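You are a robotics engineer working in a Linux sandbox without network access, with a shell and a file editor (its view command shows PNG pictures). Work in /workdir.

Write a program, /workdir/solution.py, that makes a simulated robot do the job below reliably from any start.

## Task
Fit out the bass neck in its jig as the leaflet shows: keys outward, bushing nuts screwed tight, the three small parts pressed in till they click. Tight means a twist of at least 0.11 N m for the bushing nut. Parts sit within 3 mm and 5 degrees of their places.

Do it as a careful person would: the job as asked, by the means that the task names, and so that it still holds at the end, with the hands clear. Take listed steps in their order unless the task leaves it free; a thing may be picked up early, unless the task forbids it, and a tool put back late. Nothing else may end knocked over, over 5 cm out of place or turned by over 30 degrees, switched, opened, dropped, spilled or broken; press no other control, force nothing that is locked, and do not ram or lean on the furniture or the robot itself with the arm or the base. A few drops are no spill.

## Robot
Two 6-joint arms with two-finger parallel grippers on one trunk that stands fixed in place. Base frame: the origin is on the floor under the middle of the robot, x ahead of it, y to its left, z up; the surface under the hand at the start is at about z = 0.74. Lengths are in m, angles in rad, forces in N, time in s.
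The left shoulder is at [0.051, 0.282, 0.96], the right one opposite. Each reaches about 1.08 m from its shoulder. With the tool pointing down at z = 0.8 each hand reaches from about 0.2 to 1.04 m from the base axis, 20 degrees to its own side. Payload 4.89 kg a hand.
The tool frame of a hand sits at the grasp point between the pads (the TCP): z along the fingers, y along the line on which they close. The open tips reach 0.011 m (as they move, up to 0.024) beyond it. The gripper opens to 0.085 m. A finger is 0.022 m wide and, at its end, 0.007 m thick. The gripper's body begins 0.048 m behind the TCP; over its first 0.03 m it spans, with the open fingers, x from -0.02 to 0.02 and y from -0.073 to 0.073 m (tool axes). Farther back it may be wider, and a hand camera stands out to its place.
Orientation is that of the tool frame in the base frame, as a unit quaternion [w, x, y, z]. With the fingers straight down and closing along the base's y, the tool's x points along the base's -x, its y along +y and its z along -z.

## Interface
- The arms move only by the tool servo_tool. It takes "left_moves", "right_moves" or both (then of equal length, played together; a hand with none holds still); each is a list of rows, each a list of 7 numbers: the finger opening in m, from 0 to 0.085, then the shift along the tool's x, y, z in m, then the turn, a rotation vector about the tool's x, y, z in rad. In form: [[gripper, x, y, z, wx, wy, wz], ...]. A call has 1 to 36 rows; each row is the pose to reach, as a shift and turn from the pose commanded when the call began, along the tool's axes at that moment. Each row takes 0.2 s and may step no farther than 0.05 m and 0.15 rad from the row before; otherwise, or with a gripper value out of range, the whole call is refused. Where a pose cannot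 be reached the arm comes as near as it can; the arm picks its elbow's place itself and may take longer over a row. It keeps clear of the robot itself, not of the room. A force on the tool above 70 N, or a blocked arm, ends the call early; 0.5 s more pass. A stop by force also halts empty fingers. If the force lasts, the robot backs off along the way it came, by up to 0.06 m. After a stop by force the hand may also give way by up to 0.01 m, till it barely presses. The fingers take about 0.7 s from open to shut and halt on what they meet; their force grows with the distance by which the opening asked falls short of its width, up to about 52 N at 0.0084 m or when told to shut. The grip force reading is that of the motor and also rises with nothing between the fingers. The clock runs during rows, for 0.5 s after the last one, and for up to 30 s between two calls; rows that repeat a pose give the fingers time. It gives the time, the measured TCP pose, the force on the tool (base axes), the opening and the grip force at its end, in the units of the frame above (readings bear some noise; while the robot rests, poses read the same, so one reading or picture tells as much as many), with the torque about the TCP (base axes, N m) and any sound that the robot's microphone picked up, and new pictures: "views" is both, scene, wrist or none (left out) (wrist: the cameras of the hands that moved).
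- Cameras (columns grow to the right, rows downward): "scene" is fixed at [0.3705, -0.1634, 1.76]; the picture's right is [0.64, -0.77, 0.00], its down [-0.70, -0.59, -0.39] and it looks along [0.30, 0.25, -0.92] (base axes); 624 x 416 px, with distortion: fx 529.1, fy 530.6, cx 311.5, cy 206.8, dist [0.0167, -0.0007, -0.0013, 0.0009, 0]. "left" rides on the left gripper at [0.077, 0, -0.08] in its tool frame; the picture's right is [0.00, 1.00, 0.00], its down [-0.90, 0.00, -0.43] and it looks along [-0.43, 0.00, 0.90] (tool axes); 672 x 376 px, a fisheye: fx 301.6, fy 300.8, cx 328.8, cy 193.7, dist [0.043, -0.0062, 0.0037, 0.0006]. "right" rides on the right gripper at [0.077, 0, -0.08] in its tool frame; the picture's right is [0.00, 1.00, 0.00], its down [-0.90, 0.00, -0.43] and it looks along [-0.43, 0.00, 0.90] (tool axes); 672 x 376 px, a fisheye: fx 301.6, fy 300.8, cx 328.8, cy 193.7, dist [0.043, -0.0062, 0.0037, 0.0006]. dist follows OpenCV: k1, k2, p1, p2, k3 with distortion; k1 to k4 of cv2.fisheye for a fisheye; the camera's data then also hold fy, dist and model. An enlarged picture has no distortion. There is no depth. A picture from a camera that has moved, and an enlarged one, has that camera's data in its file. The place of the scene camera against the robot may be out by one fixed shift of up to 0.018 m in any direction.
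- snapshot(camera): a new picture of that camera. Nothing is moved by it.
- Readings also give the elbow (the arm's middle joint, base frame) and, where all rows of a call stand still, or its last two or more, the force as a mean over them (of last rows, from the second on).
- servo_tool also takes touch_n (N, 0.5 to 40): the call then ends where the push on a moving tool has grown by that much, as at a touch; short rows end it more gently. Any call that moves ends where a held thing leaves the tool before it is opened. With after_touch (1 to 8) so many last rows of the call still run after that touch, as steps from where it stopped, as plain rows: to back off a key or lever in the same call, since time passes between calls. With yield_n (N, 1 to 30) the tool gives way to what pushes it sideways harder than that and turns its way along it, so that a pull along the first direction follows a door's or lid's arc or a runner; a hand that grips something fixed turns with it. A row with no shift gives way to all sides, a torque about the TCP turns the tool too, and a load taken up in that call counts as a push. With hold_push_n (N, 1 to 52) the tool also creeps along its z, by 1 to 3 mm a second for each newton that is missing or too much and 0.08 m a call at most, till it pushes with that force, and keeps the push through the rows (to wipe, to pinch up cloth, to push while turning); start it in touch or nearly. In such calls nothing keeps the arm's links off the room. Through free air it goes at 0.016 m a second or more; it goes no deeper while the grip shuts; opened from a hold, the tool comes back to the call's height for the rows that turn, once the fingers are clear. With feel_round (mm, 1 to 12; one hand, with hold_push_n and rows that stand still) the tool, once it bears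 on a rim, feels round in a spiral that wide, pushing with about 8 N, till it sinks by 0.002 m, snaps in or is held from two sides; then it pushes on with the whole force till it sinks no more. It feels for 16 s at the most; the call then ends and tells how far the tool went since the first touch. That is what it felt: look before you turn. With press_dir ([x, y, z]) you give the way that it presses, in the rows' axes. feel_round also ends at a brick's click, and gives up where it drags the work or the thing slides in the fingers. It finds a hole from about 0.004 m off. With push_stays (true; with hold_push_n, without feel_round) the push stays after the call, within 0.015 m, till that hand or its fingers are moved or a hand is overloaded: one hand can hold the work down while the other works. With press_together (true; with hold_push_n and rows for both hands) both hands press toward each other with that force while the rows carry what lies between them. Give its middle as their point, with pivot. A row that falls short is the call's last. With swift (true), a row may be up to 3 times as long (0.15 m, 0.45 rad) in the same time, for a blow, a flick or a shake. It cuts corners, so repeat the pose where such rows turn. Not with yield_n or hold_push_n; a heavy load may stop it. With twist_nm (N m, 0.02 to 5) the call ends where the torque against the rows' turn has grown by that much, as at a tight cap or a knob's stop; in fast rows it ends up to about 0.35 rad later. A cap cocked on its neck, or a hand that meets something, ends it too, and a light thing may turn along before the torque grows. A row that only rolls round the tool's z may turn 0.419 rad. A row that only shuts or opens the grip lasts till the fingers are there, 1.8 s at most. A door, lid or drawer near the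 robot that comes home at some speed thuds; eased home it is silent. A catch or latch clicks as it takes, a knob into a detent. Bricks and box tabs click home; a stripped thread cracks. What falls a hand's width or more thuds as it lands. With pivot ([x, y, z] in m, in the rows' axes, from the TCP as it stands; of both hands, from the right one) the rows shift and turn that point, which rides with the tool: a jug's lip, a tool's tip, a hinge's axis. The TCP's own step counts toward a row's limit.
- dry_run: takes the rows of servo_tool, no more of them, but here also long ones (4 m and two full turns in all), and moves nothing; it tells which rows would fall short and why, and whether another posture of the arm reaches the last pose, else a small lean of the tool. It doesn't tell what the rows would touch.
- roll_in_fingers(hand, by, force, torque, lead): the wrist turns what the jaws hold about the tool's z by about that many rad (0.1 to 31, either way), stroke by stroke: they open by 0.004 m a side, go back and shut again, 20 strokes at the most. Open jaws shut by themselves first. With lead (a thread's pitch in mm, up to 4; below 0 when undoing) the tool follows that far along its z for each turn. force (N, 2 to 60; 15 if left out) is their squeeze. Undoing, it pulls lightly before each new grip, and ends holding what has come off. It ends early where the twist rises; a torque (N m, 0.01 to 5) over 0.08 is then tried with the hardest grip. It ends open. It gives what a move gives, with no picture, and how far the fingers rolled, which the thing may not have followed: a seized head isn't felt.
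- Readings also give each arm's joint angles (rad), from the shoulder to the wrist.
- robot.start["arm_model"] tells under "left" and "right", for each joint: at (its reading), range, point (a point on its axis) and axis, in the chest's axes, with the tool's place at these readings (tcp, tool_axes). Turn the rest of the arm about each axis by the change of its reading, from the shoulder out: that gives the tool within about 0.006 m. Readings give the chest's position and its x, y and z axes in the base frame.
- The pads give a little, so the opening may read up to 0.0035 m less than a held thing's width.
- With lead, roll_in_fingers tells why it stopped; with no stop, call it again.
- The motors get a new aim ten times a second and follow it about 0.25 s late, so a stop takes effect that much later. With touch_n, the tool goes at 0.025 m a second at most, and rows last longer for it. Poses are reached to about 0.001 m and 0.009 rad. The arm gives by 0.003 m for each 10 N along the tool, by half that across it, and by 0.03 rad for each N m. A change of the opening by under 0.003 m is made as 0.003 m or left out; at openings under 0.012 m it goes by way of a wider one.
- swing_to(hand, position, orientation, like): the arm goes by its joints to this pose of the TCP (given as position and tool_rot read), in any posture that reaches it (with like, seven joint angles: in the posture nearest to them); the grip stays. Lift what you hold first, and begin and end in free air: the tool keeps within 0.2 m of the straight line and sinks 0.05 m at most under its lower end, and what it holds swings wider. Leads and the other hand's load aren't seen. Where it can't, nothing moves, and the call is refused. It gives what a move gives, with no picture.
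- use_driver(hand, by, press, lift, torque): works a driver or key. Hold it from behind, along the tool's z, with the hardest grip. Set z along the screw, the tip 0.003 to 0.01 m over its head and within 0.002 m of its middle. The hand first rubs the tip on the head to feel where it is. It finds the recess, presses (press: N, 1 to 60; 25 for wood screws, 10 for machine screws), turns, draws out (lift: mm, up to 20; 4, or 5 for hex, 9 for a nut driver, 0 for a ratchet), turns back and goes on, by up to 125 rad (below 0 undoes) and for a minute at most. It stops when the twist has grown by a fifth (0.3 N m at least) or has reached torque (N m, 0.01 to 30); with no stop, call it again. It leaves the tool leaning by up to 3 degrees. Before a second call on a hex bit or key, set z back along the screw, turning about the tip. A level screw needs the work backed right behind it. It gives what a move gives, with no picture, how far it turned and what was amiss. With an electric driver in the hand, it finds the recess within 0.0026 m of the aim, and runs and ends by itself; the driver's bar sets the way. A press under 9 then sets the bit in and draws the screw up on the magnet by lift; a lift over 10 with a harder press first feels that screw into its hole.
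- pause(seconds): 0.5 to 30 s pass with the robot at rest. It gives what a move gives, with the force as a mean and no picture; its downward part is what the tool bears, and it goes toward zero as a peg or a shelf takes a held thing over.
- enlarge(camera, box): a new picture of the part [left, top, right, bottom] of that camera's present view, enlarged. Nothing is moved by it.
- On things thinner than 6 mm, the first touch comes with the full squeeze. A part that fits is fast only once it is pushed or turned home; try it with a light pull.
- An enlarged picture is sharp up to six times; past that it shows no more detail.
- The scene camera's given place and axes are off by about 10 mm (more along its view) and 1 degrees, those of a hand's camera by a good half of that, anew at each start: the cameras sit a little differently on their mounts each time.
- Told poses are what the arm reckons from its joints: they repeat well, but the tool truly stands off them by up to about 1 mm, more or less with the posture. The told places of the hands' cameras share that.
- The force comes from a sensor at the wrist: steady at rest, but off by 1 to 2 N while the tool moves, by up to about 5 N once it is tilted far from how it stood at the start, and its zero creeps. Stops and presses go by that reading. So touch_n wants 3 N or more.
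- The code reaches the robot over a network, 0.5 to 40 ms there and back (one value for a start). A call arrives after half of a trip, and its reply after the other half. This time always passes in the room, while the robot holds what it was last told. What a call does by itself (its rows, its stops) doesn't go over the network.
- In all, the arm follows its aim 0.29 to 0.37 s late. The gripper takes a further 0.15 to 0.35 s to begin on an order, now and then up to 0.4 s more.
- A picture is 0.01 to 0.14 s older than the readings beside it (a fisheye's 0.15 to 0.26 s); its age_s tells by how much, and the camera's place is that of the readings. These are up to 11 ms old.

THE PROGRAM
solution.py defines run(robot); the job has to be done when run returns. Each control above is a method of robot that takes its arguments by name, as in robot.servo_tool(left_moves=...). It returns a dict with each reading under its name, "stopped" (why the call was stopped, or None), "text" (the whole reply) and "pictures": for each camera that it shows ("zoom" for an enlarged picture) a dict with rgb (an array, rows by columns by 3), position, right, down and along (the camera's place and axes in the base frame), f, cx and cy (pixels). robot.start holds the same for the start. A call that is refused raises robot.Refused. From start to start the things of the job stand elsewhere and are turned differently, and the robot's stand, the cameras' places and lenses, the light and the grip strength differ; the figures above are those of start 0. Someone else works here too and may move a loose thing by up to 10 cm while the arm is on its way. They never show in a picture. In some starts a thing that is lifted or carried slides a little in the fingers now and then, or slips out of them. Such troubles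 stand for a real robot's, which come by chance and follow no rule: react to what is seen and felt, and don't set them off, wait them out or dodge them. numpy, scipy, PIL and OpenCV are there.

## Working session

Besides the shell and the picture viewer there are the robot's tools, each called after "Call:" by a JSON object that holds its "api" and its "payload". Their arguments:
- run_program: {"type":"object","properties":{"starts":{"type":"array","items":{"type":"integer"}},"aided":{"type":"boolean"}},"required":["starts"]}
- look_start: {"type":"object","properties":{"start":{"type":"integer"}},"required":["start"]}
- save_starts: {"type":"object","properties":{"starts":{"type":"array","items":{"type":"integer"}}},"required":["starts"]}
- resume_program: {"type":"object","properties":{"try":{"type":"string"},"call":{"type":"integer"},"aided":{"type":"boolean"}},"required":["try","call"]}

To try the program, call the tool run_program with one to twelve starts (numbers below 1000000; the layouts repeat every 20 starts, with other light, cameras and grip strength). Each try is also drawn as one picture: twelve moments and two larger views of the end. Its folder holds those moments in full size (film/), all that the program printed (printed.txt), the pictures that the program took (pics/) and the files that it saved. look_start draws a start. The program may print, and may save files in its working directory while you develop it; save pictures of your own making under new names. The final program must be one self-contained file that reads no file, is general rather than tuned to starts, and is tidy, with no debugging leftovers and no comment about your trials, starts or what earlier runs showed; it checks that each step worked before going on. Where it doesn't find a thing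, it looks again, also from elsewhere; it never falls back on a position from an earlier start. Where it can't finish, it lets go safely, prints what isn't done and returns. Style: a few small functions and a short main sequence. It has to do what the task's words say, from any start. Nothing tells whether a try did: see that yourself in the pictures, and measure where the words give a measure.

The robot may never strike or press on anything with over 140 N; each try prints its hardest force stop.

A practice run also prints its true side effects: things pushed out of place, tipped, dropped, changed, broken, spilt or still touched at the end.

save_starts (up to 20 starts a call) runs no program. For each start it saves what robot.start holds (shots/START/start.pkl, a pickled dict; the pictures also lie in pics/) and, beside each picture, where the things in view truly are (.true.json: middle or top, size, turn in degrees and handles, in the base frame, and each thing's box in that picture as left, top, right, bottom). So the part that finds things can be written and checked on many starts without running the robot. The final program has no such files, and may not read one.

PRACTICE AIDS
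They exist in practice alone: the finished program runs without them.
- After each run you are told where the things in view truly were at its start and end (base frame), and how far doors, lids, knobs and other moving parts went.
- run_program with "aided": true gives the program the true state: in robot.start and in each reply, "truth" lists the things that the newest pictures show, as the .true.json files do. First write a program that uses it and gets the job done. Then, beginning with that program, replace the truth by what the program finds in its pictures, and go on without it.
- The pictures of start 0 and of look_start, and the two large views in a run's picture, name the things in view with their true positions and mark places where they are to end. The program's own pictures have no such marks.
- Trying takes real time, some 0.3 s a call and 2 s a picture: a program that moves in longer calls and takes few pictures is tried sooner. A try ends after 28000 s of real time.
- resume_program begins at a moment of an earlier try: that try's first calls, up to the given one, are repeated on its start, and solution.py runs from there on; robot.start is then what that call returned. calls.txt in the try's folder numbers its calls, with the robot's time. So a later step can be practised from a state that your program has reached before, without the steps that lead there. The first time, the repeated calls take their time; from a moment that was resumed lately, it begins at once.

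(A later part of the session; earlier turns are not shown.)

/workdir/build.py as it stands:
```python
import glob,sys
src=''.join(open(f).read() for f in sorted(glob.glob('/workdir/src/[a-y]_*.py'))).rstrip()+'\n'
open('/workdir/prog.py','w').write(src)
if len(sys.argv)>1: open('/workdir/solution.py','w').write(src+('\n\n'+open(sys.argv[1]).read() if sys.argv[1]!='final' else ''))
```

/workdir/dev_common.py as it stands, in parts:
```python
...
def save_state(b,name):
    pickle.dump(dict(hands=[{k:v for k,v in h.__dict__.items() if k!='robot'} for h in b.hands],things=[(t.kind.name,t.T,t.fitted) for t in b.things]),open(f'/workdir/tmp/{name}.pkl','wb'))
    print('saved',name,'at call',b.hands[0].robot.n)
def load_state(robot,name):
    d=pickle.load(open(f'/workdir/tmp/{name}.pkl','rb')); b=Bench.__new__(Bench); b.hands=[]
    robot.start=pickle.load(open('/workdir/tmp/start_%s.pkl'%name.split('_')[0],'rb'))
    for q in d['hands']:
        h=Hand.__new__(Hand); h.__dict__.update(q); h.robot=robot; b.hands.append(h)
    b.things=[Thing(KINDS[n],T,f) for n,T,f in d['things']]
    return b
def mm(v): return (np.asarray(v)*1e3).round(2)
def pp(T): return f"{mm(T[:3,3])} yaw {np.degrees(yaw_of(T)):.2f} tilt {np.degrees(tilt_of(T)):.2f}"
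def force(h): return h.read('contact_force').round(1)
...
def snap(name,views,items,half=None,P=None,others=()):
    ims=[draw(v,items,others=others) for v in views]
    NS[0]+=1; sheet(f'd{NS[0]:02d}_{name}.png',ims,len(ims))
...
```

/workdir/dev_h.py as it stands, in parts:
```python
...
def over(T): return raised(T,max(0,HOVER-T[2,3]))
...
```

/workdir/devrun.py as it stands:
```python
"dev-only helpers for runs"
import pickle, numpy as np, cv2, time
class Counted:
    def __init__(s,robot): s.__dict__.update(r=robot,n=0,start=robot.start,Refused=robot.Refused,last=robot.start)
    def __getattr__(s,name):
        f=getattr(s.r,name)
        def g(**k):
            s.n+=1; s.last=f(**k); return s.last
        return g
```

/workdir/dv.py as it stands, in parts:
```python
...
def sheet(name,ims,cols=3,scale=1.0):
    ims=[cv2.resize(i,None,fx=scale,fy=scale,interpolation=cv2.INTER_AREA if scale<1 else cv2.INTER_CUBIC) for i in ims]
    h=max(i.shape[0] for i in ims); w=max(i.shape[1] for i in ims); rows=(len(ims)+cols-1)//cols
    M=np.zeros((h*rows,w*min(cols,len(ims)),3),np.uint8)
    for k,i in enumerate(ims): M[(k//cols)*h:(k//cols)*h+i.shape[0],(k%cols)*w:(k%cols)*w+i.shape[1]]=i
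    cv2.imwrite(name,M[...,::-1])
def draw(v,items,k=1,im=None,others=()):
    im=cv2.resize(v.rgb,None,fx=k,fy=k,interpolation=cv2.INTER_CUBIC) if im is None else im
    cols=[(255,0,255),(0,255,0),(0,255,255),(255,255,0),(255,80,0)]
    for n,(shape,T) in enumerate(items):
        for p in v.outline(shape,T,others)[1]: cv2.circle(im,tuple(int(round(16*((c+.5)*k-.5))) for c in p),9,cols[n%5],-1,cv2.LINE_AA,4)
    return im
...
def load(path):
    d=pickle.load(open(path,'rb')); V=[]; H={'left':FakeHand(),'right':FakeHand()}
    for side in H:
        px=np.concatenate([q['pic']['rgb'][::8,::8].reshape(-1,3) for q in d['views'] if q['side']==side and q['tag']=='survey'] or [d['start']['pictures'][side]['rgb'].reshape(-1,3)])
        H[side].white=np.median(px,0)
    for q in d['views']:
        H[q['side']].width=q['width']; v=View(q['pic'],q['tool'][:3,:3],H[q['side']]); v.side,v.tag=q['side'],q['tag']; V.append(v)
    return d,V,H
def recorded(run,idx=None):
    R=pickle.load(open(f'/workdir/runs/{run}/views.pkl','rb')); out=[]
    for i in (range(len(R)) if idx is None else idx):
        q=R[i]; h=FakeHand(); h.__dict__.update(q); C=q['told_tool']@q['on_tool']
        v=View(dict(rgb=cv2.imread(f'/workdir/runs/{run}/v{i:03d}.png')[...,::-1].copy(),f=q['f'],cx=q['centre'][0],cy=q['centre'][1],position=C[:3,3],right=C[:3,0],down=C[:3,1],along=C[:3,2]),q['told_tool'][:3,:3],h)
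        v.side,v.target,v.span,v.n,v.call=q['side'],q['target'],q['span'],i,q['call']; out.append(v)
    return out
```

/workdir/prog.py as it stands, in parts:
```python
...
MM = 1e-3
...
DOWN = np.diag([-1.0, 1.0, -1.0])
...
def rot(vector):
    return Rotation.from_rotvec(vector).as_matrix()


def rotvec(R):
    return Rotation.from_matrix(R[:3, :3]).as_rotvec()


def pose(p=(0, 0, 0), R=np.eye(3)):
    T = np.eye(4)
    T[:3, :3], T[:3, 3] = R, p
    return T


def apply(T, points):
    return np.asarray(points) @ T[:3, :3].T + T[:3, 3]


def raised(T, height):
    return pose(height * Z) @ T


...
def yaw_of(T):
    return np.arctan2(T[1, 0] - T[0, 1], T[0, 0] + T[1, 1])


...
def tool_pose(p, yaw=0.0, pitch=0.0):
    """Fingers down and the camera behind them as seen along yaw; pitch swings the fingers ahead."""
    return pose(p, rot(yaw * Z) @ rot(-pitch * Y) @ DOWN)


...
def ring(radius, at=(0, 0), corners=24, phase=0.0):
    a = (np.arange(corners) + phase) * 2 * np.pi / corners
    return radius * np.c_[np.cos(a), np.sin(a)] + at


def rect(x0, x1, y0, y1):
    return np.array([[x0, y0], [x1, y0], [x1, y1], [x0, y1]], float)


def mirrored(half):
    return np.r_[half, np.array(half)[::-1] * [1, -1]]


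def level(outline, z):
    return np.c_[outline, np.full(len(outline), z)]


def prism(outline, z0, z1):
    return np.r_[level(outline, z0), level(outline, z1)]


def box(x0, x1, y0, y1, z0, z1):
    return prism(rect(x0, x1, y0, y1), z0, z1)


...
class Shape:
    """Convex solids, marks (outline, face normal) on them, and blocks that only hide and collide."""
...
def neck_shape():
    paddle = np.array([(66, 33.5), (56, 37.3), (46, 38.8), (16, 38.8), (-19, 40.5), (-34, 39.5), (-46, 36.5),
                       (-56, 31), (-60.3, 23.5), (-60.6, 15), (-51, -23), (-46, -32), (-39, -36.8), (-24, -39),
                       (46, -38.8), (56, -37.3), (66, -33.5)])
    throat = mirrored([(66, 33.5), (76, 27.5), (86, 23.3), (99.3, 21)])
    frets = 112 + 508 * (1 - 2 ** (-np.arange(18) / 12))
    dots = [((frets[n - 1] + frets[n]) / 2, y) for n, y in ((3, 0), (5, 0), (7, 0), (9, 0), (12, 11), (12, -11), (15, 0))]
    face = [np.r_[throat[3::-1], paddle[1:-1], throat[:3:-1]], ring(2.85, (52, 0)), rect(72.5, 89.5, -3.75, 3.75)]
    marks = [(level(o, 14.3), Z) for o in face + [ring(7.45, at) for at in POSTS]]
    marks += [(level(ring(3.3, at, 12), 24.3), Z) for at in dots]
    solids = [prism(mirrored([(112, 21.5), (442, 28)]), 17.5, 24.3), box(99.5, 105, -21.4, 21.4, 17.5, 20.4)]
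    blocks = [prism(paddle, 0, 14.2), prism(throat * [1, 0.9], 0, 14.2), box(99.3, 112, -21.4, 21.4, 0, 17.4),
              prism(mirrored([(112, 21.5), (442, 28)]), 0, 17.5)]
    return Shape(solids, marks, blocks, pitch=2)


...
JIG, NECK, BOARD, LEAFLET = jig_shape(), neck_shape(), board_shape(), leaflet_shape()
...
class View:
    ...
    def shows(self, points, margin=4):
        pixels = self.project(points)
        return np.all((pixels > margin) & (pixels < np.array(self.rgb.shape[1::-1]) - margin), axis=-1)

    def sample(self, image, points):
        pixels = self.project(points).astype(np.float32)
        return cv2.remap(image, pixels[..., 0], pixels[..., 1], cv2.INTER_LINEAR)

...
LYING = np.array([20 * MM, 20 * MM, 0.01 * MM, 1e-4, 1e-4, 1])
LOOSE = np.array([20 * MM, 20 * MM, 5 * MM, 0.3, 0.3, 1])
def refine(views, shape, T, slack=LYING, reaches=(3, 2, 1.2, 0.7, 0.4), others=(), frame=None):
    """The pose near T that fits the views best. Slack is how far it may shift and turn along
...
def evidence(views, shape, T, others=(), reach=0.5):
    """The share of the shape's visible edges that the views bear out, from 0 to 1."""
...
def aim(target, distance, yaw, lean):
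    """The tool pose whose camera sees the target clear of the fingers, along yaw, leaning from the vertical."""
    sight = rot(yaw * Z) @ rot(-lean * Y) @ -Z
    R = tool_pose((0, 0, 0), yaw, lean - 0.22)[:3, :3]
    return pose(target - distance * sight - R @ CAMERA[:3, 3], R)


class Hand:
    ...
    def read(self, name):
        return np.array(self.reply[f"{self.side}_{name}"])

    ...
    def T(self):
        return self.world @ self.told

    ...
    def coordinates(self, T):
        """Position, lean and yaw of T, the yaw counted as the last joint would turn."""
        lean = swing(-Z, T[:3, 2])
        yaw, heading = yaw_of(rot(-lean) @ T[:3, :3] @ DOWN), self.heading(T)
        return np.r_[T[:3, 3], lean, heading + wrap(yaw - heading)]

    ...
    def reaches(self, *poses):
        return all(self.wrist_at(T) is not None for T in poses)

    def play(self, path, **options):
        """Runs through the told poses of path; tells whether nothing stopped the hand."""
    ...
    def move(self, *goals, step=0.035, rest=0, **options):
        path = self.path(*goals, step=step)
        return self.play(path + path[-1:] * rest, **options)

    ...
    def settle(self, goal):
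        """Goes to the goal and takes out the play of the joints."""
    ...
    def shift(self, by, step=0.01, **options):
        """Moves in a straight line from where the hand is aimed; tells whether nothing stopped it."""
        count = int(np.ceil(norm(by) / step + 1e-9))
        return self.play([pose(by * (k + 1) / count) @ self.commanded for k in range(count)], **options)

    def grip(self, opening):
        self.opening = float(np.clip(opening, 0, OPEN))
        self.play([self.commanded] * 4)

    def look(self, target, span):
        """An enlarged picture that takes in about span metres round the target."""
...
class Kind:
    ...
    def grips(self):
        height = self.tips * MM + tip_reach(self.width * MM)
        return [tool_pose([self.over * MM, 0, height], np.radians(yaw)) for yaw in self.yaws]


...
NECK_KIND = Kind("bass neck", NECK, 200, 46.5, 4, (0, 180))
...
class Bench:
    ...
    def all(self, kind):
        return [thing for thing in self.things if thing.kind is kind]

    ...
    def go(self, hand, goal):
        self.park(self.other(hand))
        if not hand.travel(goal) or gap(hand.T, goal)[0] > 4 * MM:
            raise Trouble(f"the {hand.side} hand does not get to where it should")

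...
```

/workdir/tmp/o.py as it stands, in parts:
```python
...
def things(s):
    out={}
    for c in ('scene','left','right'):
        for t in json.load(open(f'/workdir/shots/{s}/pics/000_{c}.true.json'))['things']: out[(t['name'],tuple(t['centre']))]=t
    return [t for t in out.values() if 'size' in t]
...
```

Call:
{"api": "run_program", "payload": {"starts": [0], "aided": true}}

```text
start 0: the program ran to its end; ended at 391 s after 183 calls; force stops 0; side effects: none; picture: runs/012_start0/film.png
truly, at the start (base frame, m): bass neck middle [0.852, -0.143, 0.752], turned -92.0 degrees; machine head middle [0.557, 0.3, 0.766], turned 11.0 degrees; machine head middle [0.527, 0.037, 0.766], turned 172.0 degrees; machine head middle [0.733, -0.308, 0.766], turned 85.0 degrees; machine head middle [0.612, -0.299, 0.766], turned 46.0 degrees; bushing nut middle [0.58, 0.039, 0.748], turned -167.0 degrees; bushing nut middle [0.645, 0.37, 0.748], turned -40.0 degrees; bushing nut middle [0.844, 0.142, 0.748], turned -134.0 degrees; bushing nut middle [0.571, -0.04, 0.748], turned -160.0 degrees; string nut middle [0.861, 0.208, 0.743], turned -142.0 degrees; truss rod cover middle [0.498, 0.157, 0.744], turned -152.0 degrees; string retainer middle [0.617, 0.079, 0.749], turned -111.0 degrees; parts board middle [0.755, 0.321, 0.749], turned -90.0 degrees
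truly, at the end (base frame, m): bass neck middle [0.852, -0.143, 0.752], turned -92.0 degrees; machine head middle [0.759, 0.177, 0.785], turned -90.0 degrees; machine head middle [0.664, 0.178, 0.785], turned 90.0 degrees; machine head middle [0.76, 0.126, 0.785], turned -89.0 degrees; machine head middle [0.664, 0.125, 0.785], turned 91.0 degrees; bushing nut middle [0.58, 0.039, 0.748], turned -167.0 degrees; bushing nut middle [0.645, 0.37, 0.748], turned -40.0 degrees; bushing nut middle [0.844, 0.142, 0.748], turned -134.0 degrees; bushing nut middle [0.571, -0.04, 0.748], turned -160.0 degrees; string nut middle [0.861, 0.208, 0.743], turned -142.0 degrees; truss rod cover middle [0.498, 0.157, 0.744], turned -152.0 degrees; string retainer middle [0.617, 0.079, 0.749], turned -111.0 degrees; orange t-shirt middle [0.778, -0.626, 0.776], its own corners (two of the hem, then the upper outer ends) [[0.699, -0.631, 0.745], [0.771, -0.622, 0.745], [0.827, -0.724, 0.745], [0.723, -0.549, 0.745]], the middle of its top edge [0.862, -0.649, 0.749], 21% lying open; white tub middle [0.775, -0.635, 0.775], turned -90.0 degrees; bass neck leaflet middle [1.017, 0.029, 0.879], turned -94.0 degrees; bass body middle [0.736, 0.577, 0.767], turned -90.0 degrees
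left [ -7.42  -4.31   1.71   6.58   2.16 -12.5 ] [713.81 150.55 739.66] yaw -90.10 tilt 0.16 [ 93.  88. 102.] [110.3874 111.0921 111.448 ]
skip 9
right [11.99  0.83 -4.08 -1.78 -0.9  -6.82] [711.22 151.58 739.73] yaw -90.06 tilt 0.17 [ 76.  79. 101.] [115.9022 121.0696 118.9341]
saved s0_cal at call 58
left yaw 0.0 -0.3118717541441066
  grip 9.4 36.0 [-0.4 -0.5 -0.1]
  in hand 26 [0.57 0.62 0.51 0.53] d [-0.22 -0.03 -0.28] [-4.7  -8.52  6.07] base d [-0.09  0.34 -0.03] e 0.83
  hover [0.85 0.6  7.83] [-1.04  0.7  -0.84] [-0.4 -0.3 -0.7]
  in False [0.45 0.6  4.73] [-0.4 -0.9 -0.7]
  in hand 27 [0.57 0.57 0.49 0.47] d [-0.55  0.16  0.17] [-6.63 -6.62 -9.41] base d [-0.33 -0.03  0.12] e 0.77
  felt ]
the left tool went since the first touch: [-0.0018, -0.0023, 0.0004]
chest position: [0.0001, 0.0001, 0.9602]
chest axes: [[1.0, 0.0, 0.0], [0.0, 1.0, 0.0], [0.0, 0.0, 1.0]]
stopped in row 2 (left hand): it sank and bears again, or is held from two sides; the commanded pose is now the measured one 8.099999999999994 [-1.98 -1.51  0.71] [0.7 0.1 0.3]
  in hand 28 [0.55 0.48 0.41 0.5 ] d [-0.32  0.23 -0.13] [ -6.75   1.29 -10.26] base d [ 0.28 -0.04  0.  ] e 0.82
  after [ 0.47 -0.7   0.  ] yaw -0.56 tilt 0.00 0.7427947820642937
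left yaw 180.0 -0.3142685000889929
  grip 9.4 36.7 [-0.1 -0.2  0.1]
  in hand 32 [0.62 0.64 0.51 0.54] d [-0.54 -0.08 -0.24] [ 3.4  -2.88  0.03] base d [ 0.09 -0.26  0.  ] e 0.76
  hover [-0.29 -0.33  7.95] [-2.45 11.05 -2.27] [-0.2 -0.2 -0.6]
  in False [ 0.11 -0.53  0.15] [-0.3  0.   0.4]
  after [-0.41  0.22  0.  ] yaw -0.08 tilt 0.00 0.7200766236859428
right yaw 0.0 -0.24759037102855863
  grip 9.4 36.9 [0.2 0.2 0.4]
  in hand 36 [0.59 0.59 0.55 0.54] d [ 0.22 -0.06 -0.4 ] [  1.67 -11.53   9.84] base d [-0.08  0.24 -0.03] e 0.63
  hover [-0.28 -0.55  7.85] [-0.25  1.69 -1.79] [ 0.3 -0.2  0. ]
  in False [ 0.32 -0.05  0.55] [-1.1  0.2  1.3]
  after [0.46 0.12 0.  ] yaw 0.63 tilt 0.00 0.667672676864539
right yaw 0.0 -0.28197696827070173
  grip 9.4 36.4 [ 0.5 -0.6  0.9]
  in hand 40 [0.55 0.57 0.56 0.53] d [-0.02  0.08 -0.21] [-4.99 -4.26 11.93] base d [-0.05 -0.04 -0.02] e 0.70
  hover [-0.11  0.15  8.16] [2.57 4.76 2.23] [-0.5 -0.1  0. ]
  in False [ 0.39 -0.35  0.06] [-0.1 -0.4  0.6]
  after [-0.48 -0.18  0.  ] yaw 0.56 tilt 0.00 0.6642039236226913
saved s0_heads at call 176
neck [861.62  45.44 739.86] yaw -92.54 tilt 0.00 0.5219672304384091
saved s0_neck0 at call 183
```

```bash
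cd /workdir && head -16 runs/012_start0/printed.txt | cut -c1-250
```

```text
left [ -7.42  -4.31   1.71   6.58   2.16 -12.5 ] [713.81 150.55 739.66] yaw -90.10 tilt 0.16 [ 93.  88. 102.] [110.3874 111.0921 111.448 ]
skip 9
right [11.99  0.83 -4.08 -1.78 -0.9  -6.82] [711.22 151.58 739.73] yaw -90.06 tilt 0.17 [ 76.  79. 101.] [115.9022 121.0696 118.9341]
saved s0_cal at call 58
left yaw 0.0 -0.3118717541441066
  grip 9.4 36.0 [-0.4 -0.5 -0.1]
  in hand 26 [0.57 0.62 0.51 0.53] d [-0.22 -0.03 -0.28] [-4.7  -8.52  6.07] base d [-0.09  0.34 -0.03] e 0.83
  hover [0.85 0.6  7.83] [-1.04  0.7  -0.84] [-0.4 -0.3 -0.7]
  in False [0.45 0.6  4.73] [-0.4 -0.9 -0.7]
  in hand 27 [0.57 0.57 0.49 0.47] d [-0.55  0.16  0.17] [-6.63 -6.62 -9.41] base d [-0.33 -0.03  0.12] e 0.77
  felt ]
the left tool went since the first touch: [-0.0018, -0.0023, 0.0004]
chest position: [0.0001, 0.0001, 0.9602]
chest axes: [[1.0, 0.0, 0.0], [0.0, 1.0, 0.0], [0.0, 0.0, 1.0]]
stopped in row 2 (left hand): it sank and bears again, or is held from two sides; the commanded pose is now the measured one 8.099999999999994 [-1.98 -1.51  0.71] [0.7 0.1 0.3]
  in hand 28 [0.55 0.48 0.41 0.5 ] d [-0.32  0.23 -0.13] [ -6.75   1.29 -10.26] base d [ 0.28 -0.04  0.  ] e 0.82
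```

```bash
cd /workdir && cat > dev_c.py <<'EOF'
exec(open('/workdir/dev_common.py').read())
def run(robot):
    robot=Counted(robot); b=load_state(robot,'s0_cal'); L,R=b.hands; jig=b.things[0]
    for h,yaw in ((L,0),(R,1)):
        goal=tool_pose(jig.T[:3,3]+[0.02,0.02,.12],yaw); b.go(h,raised(goal,.03)); h.move(goal,rest=2); C=h.commanded
        for ax in (X,Y):
            out=[]
            for d in (0,.3,.6,.9,1.2,1.5,1.2,.9,.6,.3,0,-.3,-.6,0):
                h.play([pose(d*MM*ax)@C]*2); e=(h.told-C)[:3,3]*1e3; out.append(f'{d}:{e[0]:.1f},{e[1]:.1f},{e[2]:.1f}')
            print(h.side,ax,*out)
EOF
python3 build.py dev_c.py
```

```text
(no output)
```

Call:
{"api": "resume_program", "payload": {"try": "012_start0", "call": 58, "aided": true}}

```text
start 0: the program ran to its end; ended at 235 s after 67 calls; force stops 0; side effects: none; picture: runs/013_start0/film.png
truly, at the start (base frame, m): bass neck middle [0.852, -0.143, 0.752], turned -92.0 degrees; machine head middle [0.557, 0.3, 0.766], turned 11.0 degrees; machine head middle [0.527, 0.037, 0.766], turned 172.0 degrees; machine head middle [0.733, -0.308, 0.766], turned 85.0 degrees; machine head middle [0.612, -0.299, 0.766], turned 46.0 degrees; bushing nut middle [0.58, 0.039, 0.748], turned -167.0 degrees; bushing nut middle [0.645, 0.37, 0.748], turned -40.0 degrees; bushing nut middle [0.844, 0.142, 0.748], turned -134.0 degrees; bushing nut middle [0.571, -0.04, 0.748], turned -160.0 degrees; string nut middle [0.861, 0.208, 0.743], turned -142.0 degrees; truss rod cover middle [0.498, 0.157, 0.744], turned -152.0 degrees; string retainer middle [0.617, 0.079, 0.749], turned -111.0 degrees; parts board middle [0.755, 0.321, 0.749], turned -90.0 degrees
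truly, at the end (base frame, m): bass neck middle [0.852, -0.143, 0.752], turned -92.0 degrees; machine head middle [0.557, 0.3, 0.766], turned 11.0 degrees; machine head middle [0.527, 0.037, 0.766], turned 172.0 degrees; machine head middle [0.733, -0.308, 0.766], turned 85.0 degrees; machine head middle [0.612, -0.299, 0.766], turned 46.0 degrees; bushing nut middle [0.58, 0.039, 0.748], turned -167.0 degrees; bushing nut middle [0.645, 0.37, 0.748], turned -40.0 degrees; bushing nut middle [0.844, 0.142, 0.748], turned -134.0 degrees; bushing nut middle [0.571, -0.04, 0.748], turned -160.0 degrees; string nut middle [0.861, 0.208, 0.743], turned -142.0 degrees; truss rod cover middle [0.498, 0.157, 0.744], turned -152.0 degrees; string retainer middle [0.617, 0.079, 0.749], turned -111.0 degrees; parts board middle [0.755, 0.321, 0.749], turned -90.0 degrees; bass neck leaflet middle [1.017, 0.029, 0.879], turned -94.0 degrees; bass body middle [0.736, 0.577, 0.767], turned -90.0 degrees
left [1. 0. 0.] 0:-0.1,0.0,0.2 0.3:-0.1,0.0,0.1 0.6:0.6,0.7,0.0 0.9:0.6,0.7,0.1 1.2:1.2,-0.2,0.1 1.5:1.3,-0.2,0.1 1.2:1.3,-0.2,0.1 0.9:1.3,-0.2,0.1 0.6:0.8,0.2,0.1 0.3:0.8,0.2,0.1 0:0.2,-0.4,0.1 -0.3:-0.5,0.0,0.0 -0.6:-0.5,0.0,0.0 0:-0.5,0.0,0.0
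left [0. 1. 0.] 0:-0.5,-0.1,0.0 0.3:-0.5,-0.1,0.0 0.6:0.5,1.0,0.0 0.9:0.5,1.0,0.0 1.2:0.5,1.0,0.0 1.5:-0.3,2.0,0.2 1.2:-0.4,1.9,0.2 0.9:0.3,0.9,0.3 0.6:0.3,1.0,0.3 0.3:0.3,1.0,0.3 0:0.3,1.0,0.3 -0.3:0.2,-0.4,0.1 -0.6:0.2,-0.4,0.1 0:0.2,-0.4,0.1
right [1. 0. 0.] 0:-0.3,0.7,0.8 0.3:-0.3,0.7,0.8 0.6:0.4,1.3,0.6 0.9:1.0,0.6,0.7 1.2:1.0,0.6,0.7 1.5:1.0,0.6,0.7 1.2:1.0,0.6,0.7 0.9:1.0,0.6,0.7 0.6:1.0,0.6,0.7 0.3:0.3,1.3,0.8 0:-0.4,0.8,0.7 -0.3:-0.4,0.8,0.7 -0.6:-0.4,0.8,0.7 0:-0.4,0.8,0.7
right [0. 1. 0.] 0:-0.4,0.8,0.7 0.3:-0.4,0.8,0.7 0.6:-0.3,2.2,0.6 0.9:-0.3,2.2,0.6 1.2:-0.3,2.2,0.6 1.5:-0.3,2.2,0.6 1.2:-0.3,2.2,0.6 0.9:-0.3,2.2,0.6 0.6:-0.3,2.2,0.6 0.3:-0.3,0.9,0.6 0:-0.4,1.0,0.6 -0.3:0.2,0.4,0.7 -0.6:-0.4,0.0,0.3 0:-0.4,0.0,0.3
```

```bash
cd /workdir && python3 -c "
from dv import *
import glob
f=glob.glob('runs/012_start0/d*_neck.png')[0]
sheet('tmp/m.png',[cv2.imread(f)[...,::-1][170:520]],1,.8)"
```

```text
(no output)
```

View /workdir/tmp/m.png

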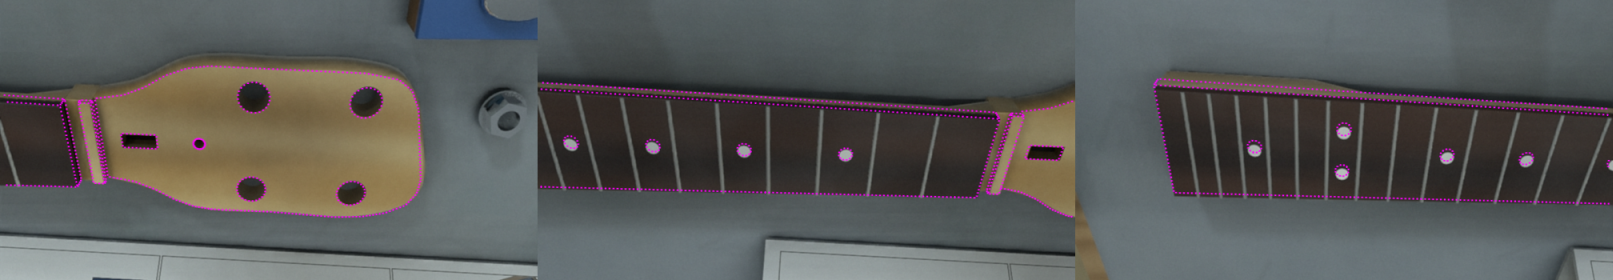

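```bash
cd /workdir && cat > t9.py <<'EOF'
from dv import *
R=pickle.load(open('runs/012_start0/views.pkl','rb')); n=len(R)
V=recorded('012_start0',range(n-3,n)); T=pose([.86162,.04544,.73986],rot(np.radians(-92.54)*Z))
U=refine(V,NECK,T,LOOSE,(3,2,1,.6,.4)); print(U[:3,3],rotvec(inv(T)@U)*1e3,evidence(V,NECK,U),[round(evidence([v],NECK,U),2) for v in V])
xs=np.arange(90,450,.1)
for v in V[1:]:
    P=apply(U,np.stack(np.broadcast_arrays(xs[None]*MM,np.array([6,-5.5,17,-17])[:,None]*MM,25.3*MM),-1)); p=v.sample(v.rgb,P).astype(float).sum(2).min(0)
    from scipy.signal import find_peaks
    k,_=find_peaks(cv2.GaussianBlur(p[None],(0,0),4)[0],prominence=60); print(xs[k].round(1))
print((112+508*(1-2**(-np.arange(18)/12))).round(1))
sheet('tmp/m.png',[draw(v,[(NECK,U)],k=2)[480:860] for v in V],1,1)
EOF
python3 t9.py
```

```text
[0.862  0.0452 0.739 ] [ 14.087  -15.8231  -5.6618] 0.6160991450091863 [np.float64(0.7), np.float64(0.52), np.float64(0.61)]
[105.4 140.7 167.5 192.8 216.7 239.  260.1 280.  298.6 316.2]
[240.8 262.1 282.1 300.9 318.6 335.4 351.1 366.  380.  393.1 405.5 417.2 428.2]
[112.  140.5 167.4 192.8 216.8 239.4 260.8 281.  300.  317.9 334.9 350.9 366.  380.3 393.7 406.4 418.4 429.7]
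```

View /workdir/tmp/m.png

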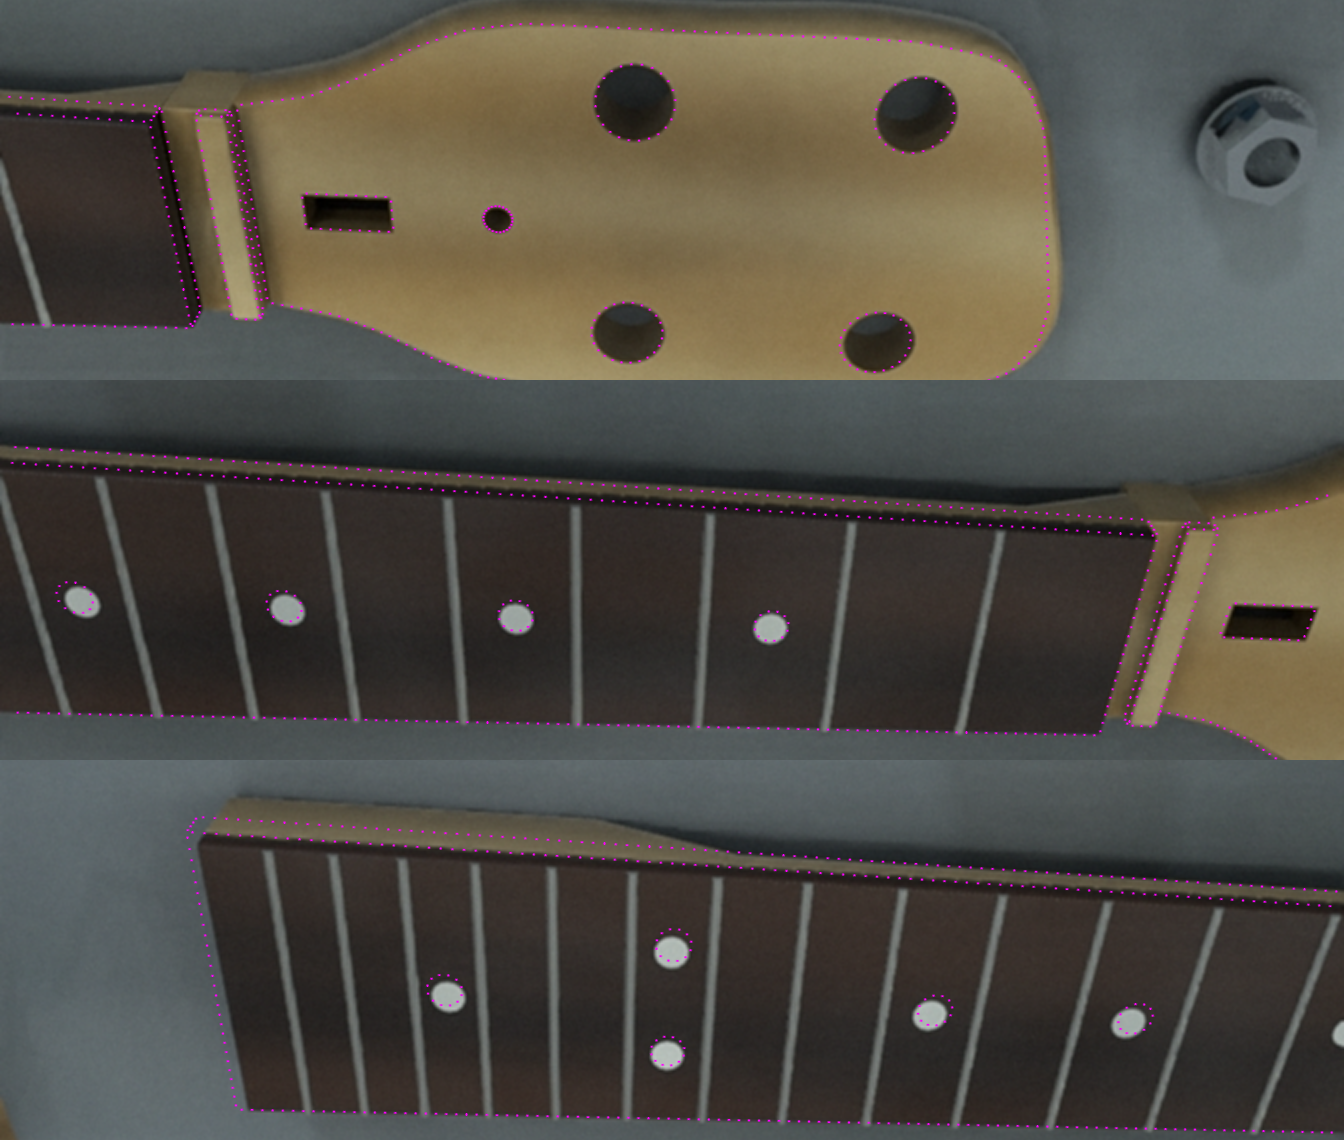

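```bash
cd /workdir && cat > t9.py <<'EOF'
from dv import *
from scipy.signal import find_peaks
R=pickle.load(open('runs/012_start0/views.pkl','rb')); n=len(R)
V=recorded('012_start0',range(n-3,n)); T=pose([.86162,.04544,.73986],rot(np.radians(-92.54)*Z))
frets=112+508*(1-2**(-np.arange(18)/12))
dots=[((frets[n-1]+frets[n])/2,y) for n,y in ((3,0),(5,0),(7,0),(9,0),(12,11),(12,-11),(15,0))]
D=Shape([],[(level(ring(3.3,(0,0),16),24.3),Z)],[box(-5,5,-5,5,0,20)],pitch=1)
for x,y in dots:
    for v in V:
        U=T@pose([x*MM,y*MM,0])
        if v.shows(U[:3,3],20):
            W=refine([v],D,U,np.array([.02,.02,1e-6,1e-5,1e-5,1e-5]),(2.5,2,1,.6)); e=apply(inv(U),v.eye)
            print(round(x,1),y,v.n,((inv(U)@W)[:2,3]*1e3).round(2),'per mm z',(e[:2]/(e[2]-.024)).round(2))
ys=np.arange(-36,36,.1)
for v,x in ((V[0],128),(V[1],128),(V[1],180),(V[1],250),(V[2],250),(V[2],325),(V[2],412)):
    P=apply(T,np.stack(np.broadcast_arrays(np.arange(x-3,x+3,.5)[:,None]*MM,ys[None]*MM,24.3*MM),-1)); p=v.sample(v.image,P).mean(0)
    g=norm(np.gradient(cv2.GaussianBlur(p[None],(0,0),2)[0],axis=0),axis=1); k,_=find_peaks(g,prominence=.03); print(x,v.n,ys[k].round(1),g[k].round(2),'model',round(21.5+6.5*(x-112)/330,1))
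xs=np.arange(90,450,.1)
for v in V:
    P=apply(T,np.stack(np.broadcast_arrays(xs[None]*MM,np.array([6,-5.5,17,-17])[:,None]*MM,24.8*MM),-1)); p=v.sample(v.rgb,P).astype(float).sum(2).min(0)
    k,pr=find_peaks(cv2.GaussianBlur(p[None],(0,0),2)[0],prominence=60,width=1); print(xs[k].round(1),pr['widths'].round()[:6])
print(frets.round(1))
EOF
python3 t9.py
```

```text
180.1 0 43 [-0.2   0.74] per mm z [ 0.1  -0.56]
228.1 0 43 [0.1  1.02] per mm z [-0.12 -0.56]
228.1 0 44 [-0.84  1.07] per mm z [ 0.6  -0.56]
270.9 0 43 [0.37 1.25] per mm z [-0.31 -0.56]
270.9 0 44 [-0.53  1.44] per mm z [ 0.41 -0.56]
309.0 0 43 [0.59 1.45] per mm z [-0.48 -0.56]
309.0 0 44 [-0.34  1.67] per mm z [ 0.24 -0.56]
358.4 11 44 [-0.12  2.04] per mm z [ 0.02 -0.6 ]
358.4 -11 44 [-0.01  1.89] per mm z [ 0.02 -0.51]
400.1 0 44 [0.15 2.23] per mm z [-0.17 -0.56]
128 42 [-29.3 -26.4 -23.6 -21.7  21.9] [0.14 0.45 0.47 0.24 0.29] model 21.8
128 43 [-30.2 -28.2 -23.6 -21.3  21.9] [0.36 0.37 0.38 0.29 0.25] model 21.8
180 43 [-30.6 -26.9 -24.4 -22.2  -2.1   3.6  23.2] [0.19 0.45 0.43 0.25 0.54 0.55 0.28] model 22.8
250 43 [-31.4 -27.7 -25.3 -23.4  25. ] [0.11 0.43 0.45 0.21 0.21] model 24.2
250 44 [-31.1 -27.4 -25.1 -22.9  25.2] [0.18 0.48 0.45 0.26 0.2 ] model 24.2
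325 44 [-32.1 -28.4 -26.1 -24.1  27.1] [0.19 0.49 0.46 0.2  0.22] model 25.7
412 44 [-35.3 -27.4 -25.5  29.4] [0.11 0.49 0.18 0.28] model 27.4
[101.7 119.3] [ 58. 272.]
[104.9 110.8 140.  167.  192.5 216.7 239.4 260.9 281.1 300.3 318.4] [84. 32. 16. 16. 15. 17.]
[238.7 260.2 280.4 299.5 317.5 334.5 350.6 365.8 380.2 393.6 406.5 418.6 429.9] [16. 16. 16. 17. 16. 15.]
[112.  140.5 167.4 192.8 216.8 239.4 260.8 281.  300.  317.9 334.9 350.9 366.  380.3 393.7 406.4 418.4 429.7]
```

```bash
cd /workdir && python3 - <<'EOF'
s=open('src/b_shapes.py').read()
s=s.replace('''    marks += [(level(ring(3.3, at, 12), 24.3), Z) for at in dots]
    solids = [prism(mirrored([(112, 21.5), (442, 28)]), 17.5, 24.3), box(99.5, 105, -21.4, 21.4, 17.5, 20.4)]''','''    inlays = [ring(3, at, 12) for at in dots] + [rect(x - 0.8, x + 0.8, -21, 21) for x in frets[1:]]
    marks += [(level(o, 24.7), Z) for o in inlays]
    solids = [prism(mirrored([(112, 21.5), (442, 28)]), 20.5, 24.4), box(99.5, 105, -21.4, 21.4, 17.5, 20.4)]''')
s=s.replace("prism(mirrored([(112, 21.5), (442, 28)]), 0, 17.5)]","prism(mirrored([(112, 21.5), (442, 28)]), 0, 20.5)]")
open('src/b_shapes.py','w').write(s)
EOF
python3 build.py; cat > t9.py <<'EOF'
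from dv import *
import prog,inspect
R=pickle.load(open('runs/012_start0/views.pkl','rb')); n=len(R)
V=recorded('012_start0',range(n-3,n)); T=pose([.86162,.04544,.73986],rot(np.radians(-92.2)*Z))
src=inspect.getsource(neck_shape)
for dz in (-.5,0,.5,1):
    exec(src.replace('24.7',str(24.7+dz)).replace('20.5, 24.4',f'{20.5+dz}, {24.4+dz}')); S=neck_shape()
    for sl in (LYING+[0,0,.002,0,0,0],LOOSE):
        U=refine(V,S,T,sl,(3,2,1,.6,.4)); print(dz,U[:3,3],rotvec(inv(T)@U)*1e3,round(evidence(V,S,U),3),[round(evidence([v],S,U),2) for v in V])
EOF
python3 t9.py
```

```text
-0.5 [0.8605 0.0456 0.7413] [-0.0214 -0.0997 -0.2181] 0.855 [np.float64(0.77), np.float64(0.85), np.float64(0.89)]
-0.5 [0.8607 0.0456 0.7409] [-3.8732 -1.973  -1.3327] 0.864 [np.float64(0.79), np.float64(0.86), np.float64(0.9)]
0 [0.8607 0.0456 0.7409] [-0.0086 -0.0562 -0.9031] 0.857 [np.float64(0.77), np.float64(0.86), np.float64(0.89)]
0 [0.8608 0.0456 0.7406] [-1.9716 -1.1077 -1.5232] 0.861 [np.float64(0.78), np.float64(0.86), np.float64(0.9)]
0.5 [0.8609 0.0456 0.7405] [ 0.0016 -0.0073 -1.6264] 0.844 [np.float64(0.75), np.float64(0.84), np.float64(0.89)]
0.5 [0.861  0.0456 0.7404] [ 0.49   -0.1453 -1.6799] 0.844 [np.float64(0.75), np.float64(0.84), np.float64(0.89)]
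1 [0.8611 0.0456 0.74  ] [ 0.0117  0.0353 -2.2699] 0.821 [np.float64(0.7), np.float64(0.81), np.float64(0.89)]
1 [0.8611 0.0456 0.7402] [ 3.3804  0.7509 -1.8513] 0.821 [np.float64(0.71), np.float64(0.81), np.float64(0.88)]
```

```bash
cd /workdir && cat > dev_e.py <<'EOF'
exec(open('/workdir/dev_h.py').read())
def run(robot):
    robot=Counted(robot); b=load_state(robot,'s0_neck0'); L,R=b.hands; jig=b.things[0]; neck=b.all(NECK_KIND)[0]; h=R; sh=NECK
    neck.T=pose([.8607,.0456,.7405],rot(np.radians(-92.25)*Z)); seat=pose([0,0,.032])
    G=min(NECK_KIND.grips(),key=lambda G:abs(h.coordinates(neck.T@G)[6])); print(yaw_of(G@pose(R=DOWN)),h.reaches(neck.T@G,jig.T@seat@G))
    T=neck.T@G; h.opening=.07; b.go(h,over(T)); h.settle(raised(T,.02)); print(h.shift(-.02*Z,touch_n=5),force(h),h.read('wrist_torque'))
    h.grip(0); print('grip',h.width,h.read('grip_force'),force(h),h.read('wrist_torque'))
    g=inv(h.T)@neck.T
    def held(g):
        v=h.look(apply(h.T,[.025,0,0]),.2)
        U=refine([v],sh,h.T@g,np.array([3*MM,1*MM,2*MM,.02,.05,.02]),(2,1.2,.7,.4,.3),frame=h.T); g2=inv(v.tool)@U
        print(' held',v.n,round(evidence([v],sh,U),2),mm((g2@inv(g))[:3,3]),mm(rotvec(g2@inv(g)))); snap('neckhand',[v],[(sh,U),(JIG,jig.T)]); return g2
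    g=held(g)
    h.shift(.03*Z); h.play([h.commanded]*3); print('lifted',force(h),h.read('wrist_torque'),h.T[:3,3]); g=held(g)
    h.move(raised(h.T,.08),step=.02); goal=jig.T@seat@inv(g); h.move(raised(goal,.08),raised(goal,.047),step=.02,rest=2); g=held(g)
    goal=jig.T@seat@inv(g); h.settle(raised(goal,.045)); print('hover',pp(inv(jig.T)@h.T@g))
    ok=h.shift(-.048*Z,step=.004,touch_n=6); print('down',ok,pp(inv(jig.T)@h.T@g),force(h),h.read('wrist_torque')); g=held(g)
    h.grip(.07); h.shift(.06*Z); neck.T=jig.T@seat
    views=[]
    for x in (.38,.03):
        P=apply(neck.T,[x,0,.02]); b.go(h,aim(P,.2,0,.3)); views.append(h.look(P,.2))
    neck.T=refine(views,sh,neck.T,LOOSE,(3,2,1,.6,.4),b.solids(neck.middle,neck)); print('neck',pp(inv(jig.T)@neck.T),evidence(views,sh,neck.T)); snap('neck',views,[(sh,neck.T)])
    save_state(b,'s0_neck')
EOF
python3 build.py dev_e.py
```

```text
(no output)
```

Call:
{"api": "resume_program", "payload": {"try": "012_start0", "call": 183, "aided": true}}

```text
start 0: the program ran to its end; ended at 442 s after 28 calls; force stops 0; side effects: none; picture: runs/014_start0/film.png
truly, at the start (base frame, m): bass neck middle [0.852, -0.143, 0.752], turned -92.0 degrees; machine head middle [0.557, 0.3, 0.766], turned 11.0 degrees; machine head middle [0.527, 0.037, 0.766], turned 172.0 degrees; machine head middle [0.733, -0.308, 0.766], turned 85.0 degrees; machine head middle [0.612, -0.299, 0.766], turned 46.0 degrees; bushing nut middle [0.58, 0.039, 0.748], turned -167.0 degrees; bushing nut middle [0.645, 0.37, 0.748], turned -40.0 degrees; bushing nut middle [0.844, 0.142, 0.748], turned -134.0 degrees; bushing nut middle [0.571, -0.04, 0.748], turned -160.0 degrees; string nut middle [0.861, 0.208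, 0.743], turned -142.0 degrees; truss rod cover middle [0.498, 0.157, 0.744], turned -152.0 degrees; string retainer middle [0.617, 0.079, 0.749], turned -111.0 degrees; parts board middle [0.755, 0.321, 0.749], turned -90.0 degrees
truly, at the end (base frame, m): bass neck middle [0.713, -0.038, 0.785], turned -90.0 degrees; machine head middle [0.761, 0.178, 0.785], turned -91.0 degrees; machine head middle [0.665, 0.178, 0.785], turned 90.0 degrees; machine head middle [0.76, 0.126, 0.785], turned -89.0 degrees; machine head middle [0.664, 0.126, 0.785], turned 91.0 degrees; bushing nut middle [0.58, 0.039, 0.748], turned -167.0 degrees; bushing nut middle [0.645, 0.37, 0.748], turned -40.0 degrees; bushing nut middle [0.844, 0.142, 0.748], turned -134.0 degrees; bushing nut middle [0.571, -0.04, 0.748], turned -160.0 degrees; string nut middle [0.861, 0.208, 0.743], turned -142.0 degrees; truss rod cover middle [0.498, 0.157, 0.744], turned -152.0 degrees; string retainer middle [0.617, 0.079, 0.749], turned -111.0 degrees; parts board middle [0.755, 0.321, 0.749], turned -90.0 degrees; bass neck leaflet middle [1.017, 0.029, 0.879], turned -94.0 degrees; bass body middle [0.736, 0.577, 0.767], turned -90.0 degrees
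3.141592653589793 True
True [0.1 0.3 0.5] [-0.07 -0.01  0.  ]
grip 0.0464 51.1 [0.  0.1 0.3] [-0.05  0.    0.01]
 held 0 0.73 [ 0.13 -0.28 -0.23] [-3.08 -2.19  0.12]
lifted [ 0.6 -0.5 -4.4] [ 0.08  0.06 -0.01] [ 0.8529 -0.1539  0.7957]
 held 1 0.73 [0.07 0.19 0.08] [-1.28  0.58 -0.36]
 held 2 0.72 [-0.1   0.11 -0.06] [ 5.82 -1.36 -0.85]
hover [ 0.27  0.38 76.26] yaw -0.14 tilt 0.29
down False [ 0.14  1.02 31.59] yaw 0.02 tilt 0.40 [ 0.3  0.5 -1.8] [-0.11  0.02  0.05]
 held 3 0.71 [ 0.06 -0.14 -0.18] [-0.57 -7.95  0.92]
neck [-0.06  1.32 32.64] yaw -0.13 tilt 1.22 0.7388641652816592
saved s0_neck at call 28
```

```bash
cd /workdir && tail -2 runs/014_start0/calls.txt && python3 -c "
from dv import *
import glob
f=sorted(glob.glob('runs/014_start0/d*.png')); print(f)
a=cv2.imread(f[-1])[...,::-1]
sheet('tmp/m.png',[cv2.imread(f[3])[...,::-1],a[:,:672],a[:,672:]],3,.7)"
```

```text
210 442.3 s servo_tool
211 442.3 s enlarge
['runs/014_start0/d01_neckhand.png', 'runs/014_start0/d02_neckhand.png', 'runs/014_start0/d03_neckhand.png', 'runs/014_start0/d04_neckhand.png', 'runs/014_start0/d05_neck.png']
```

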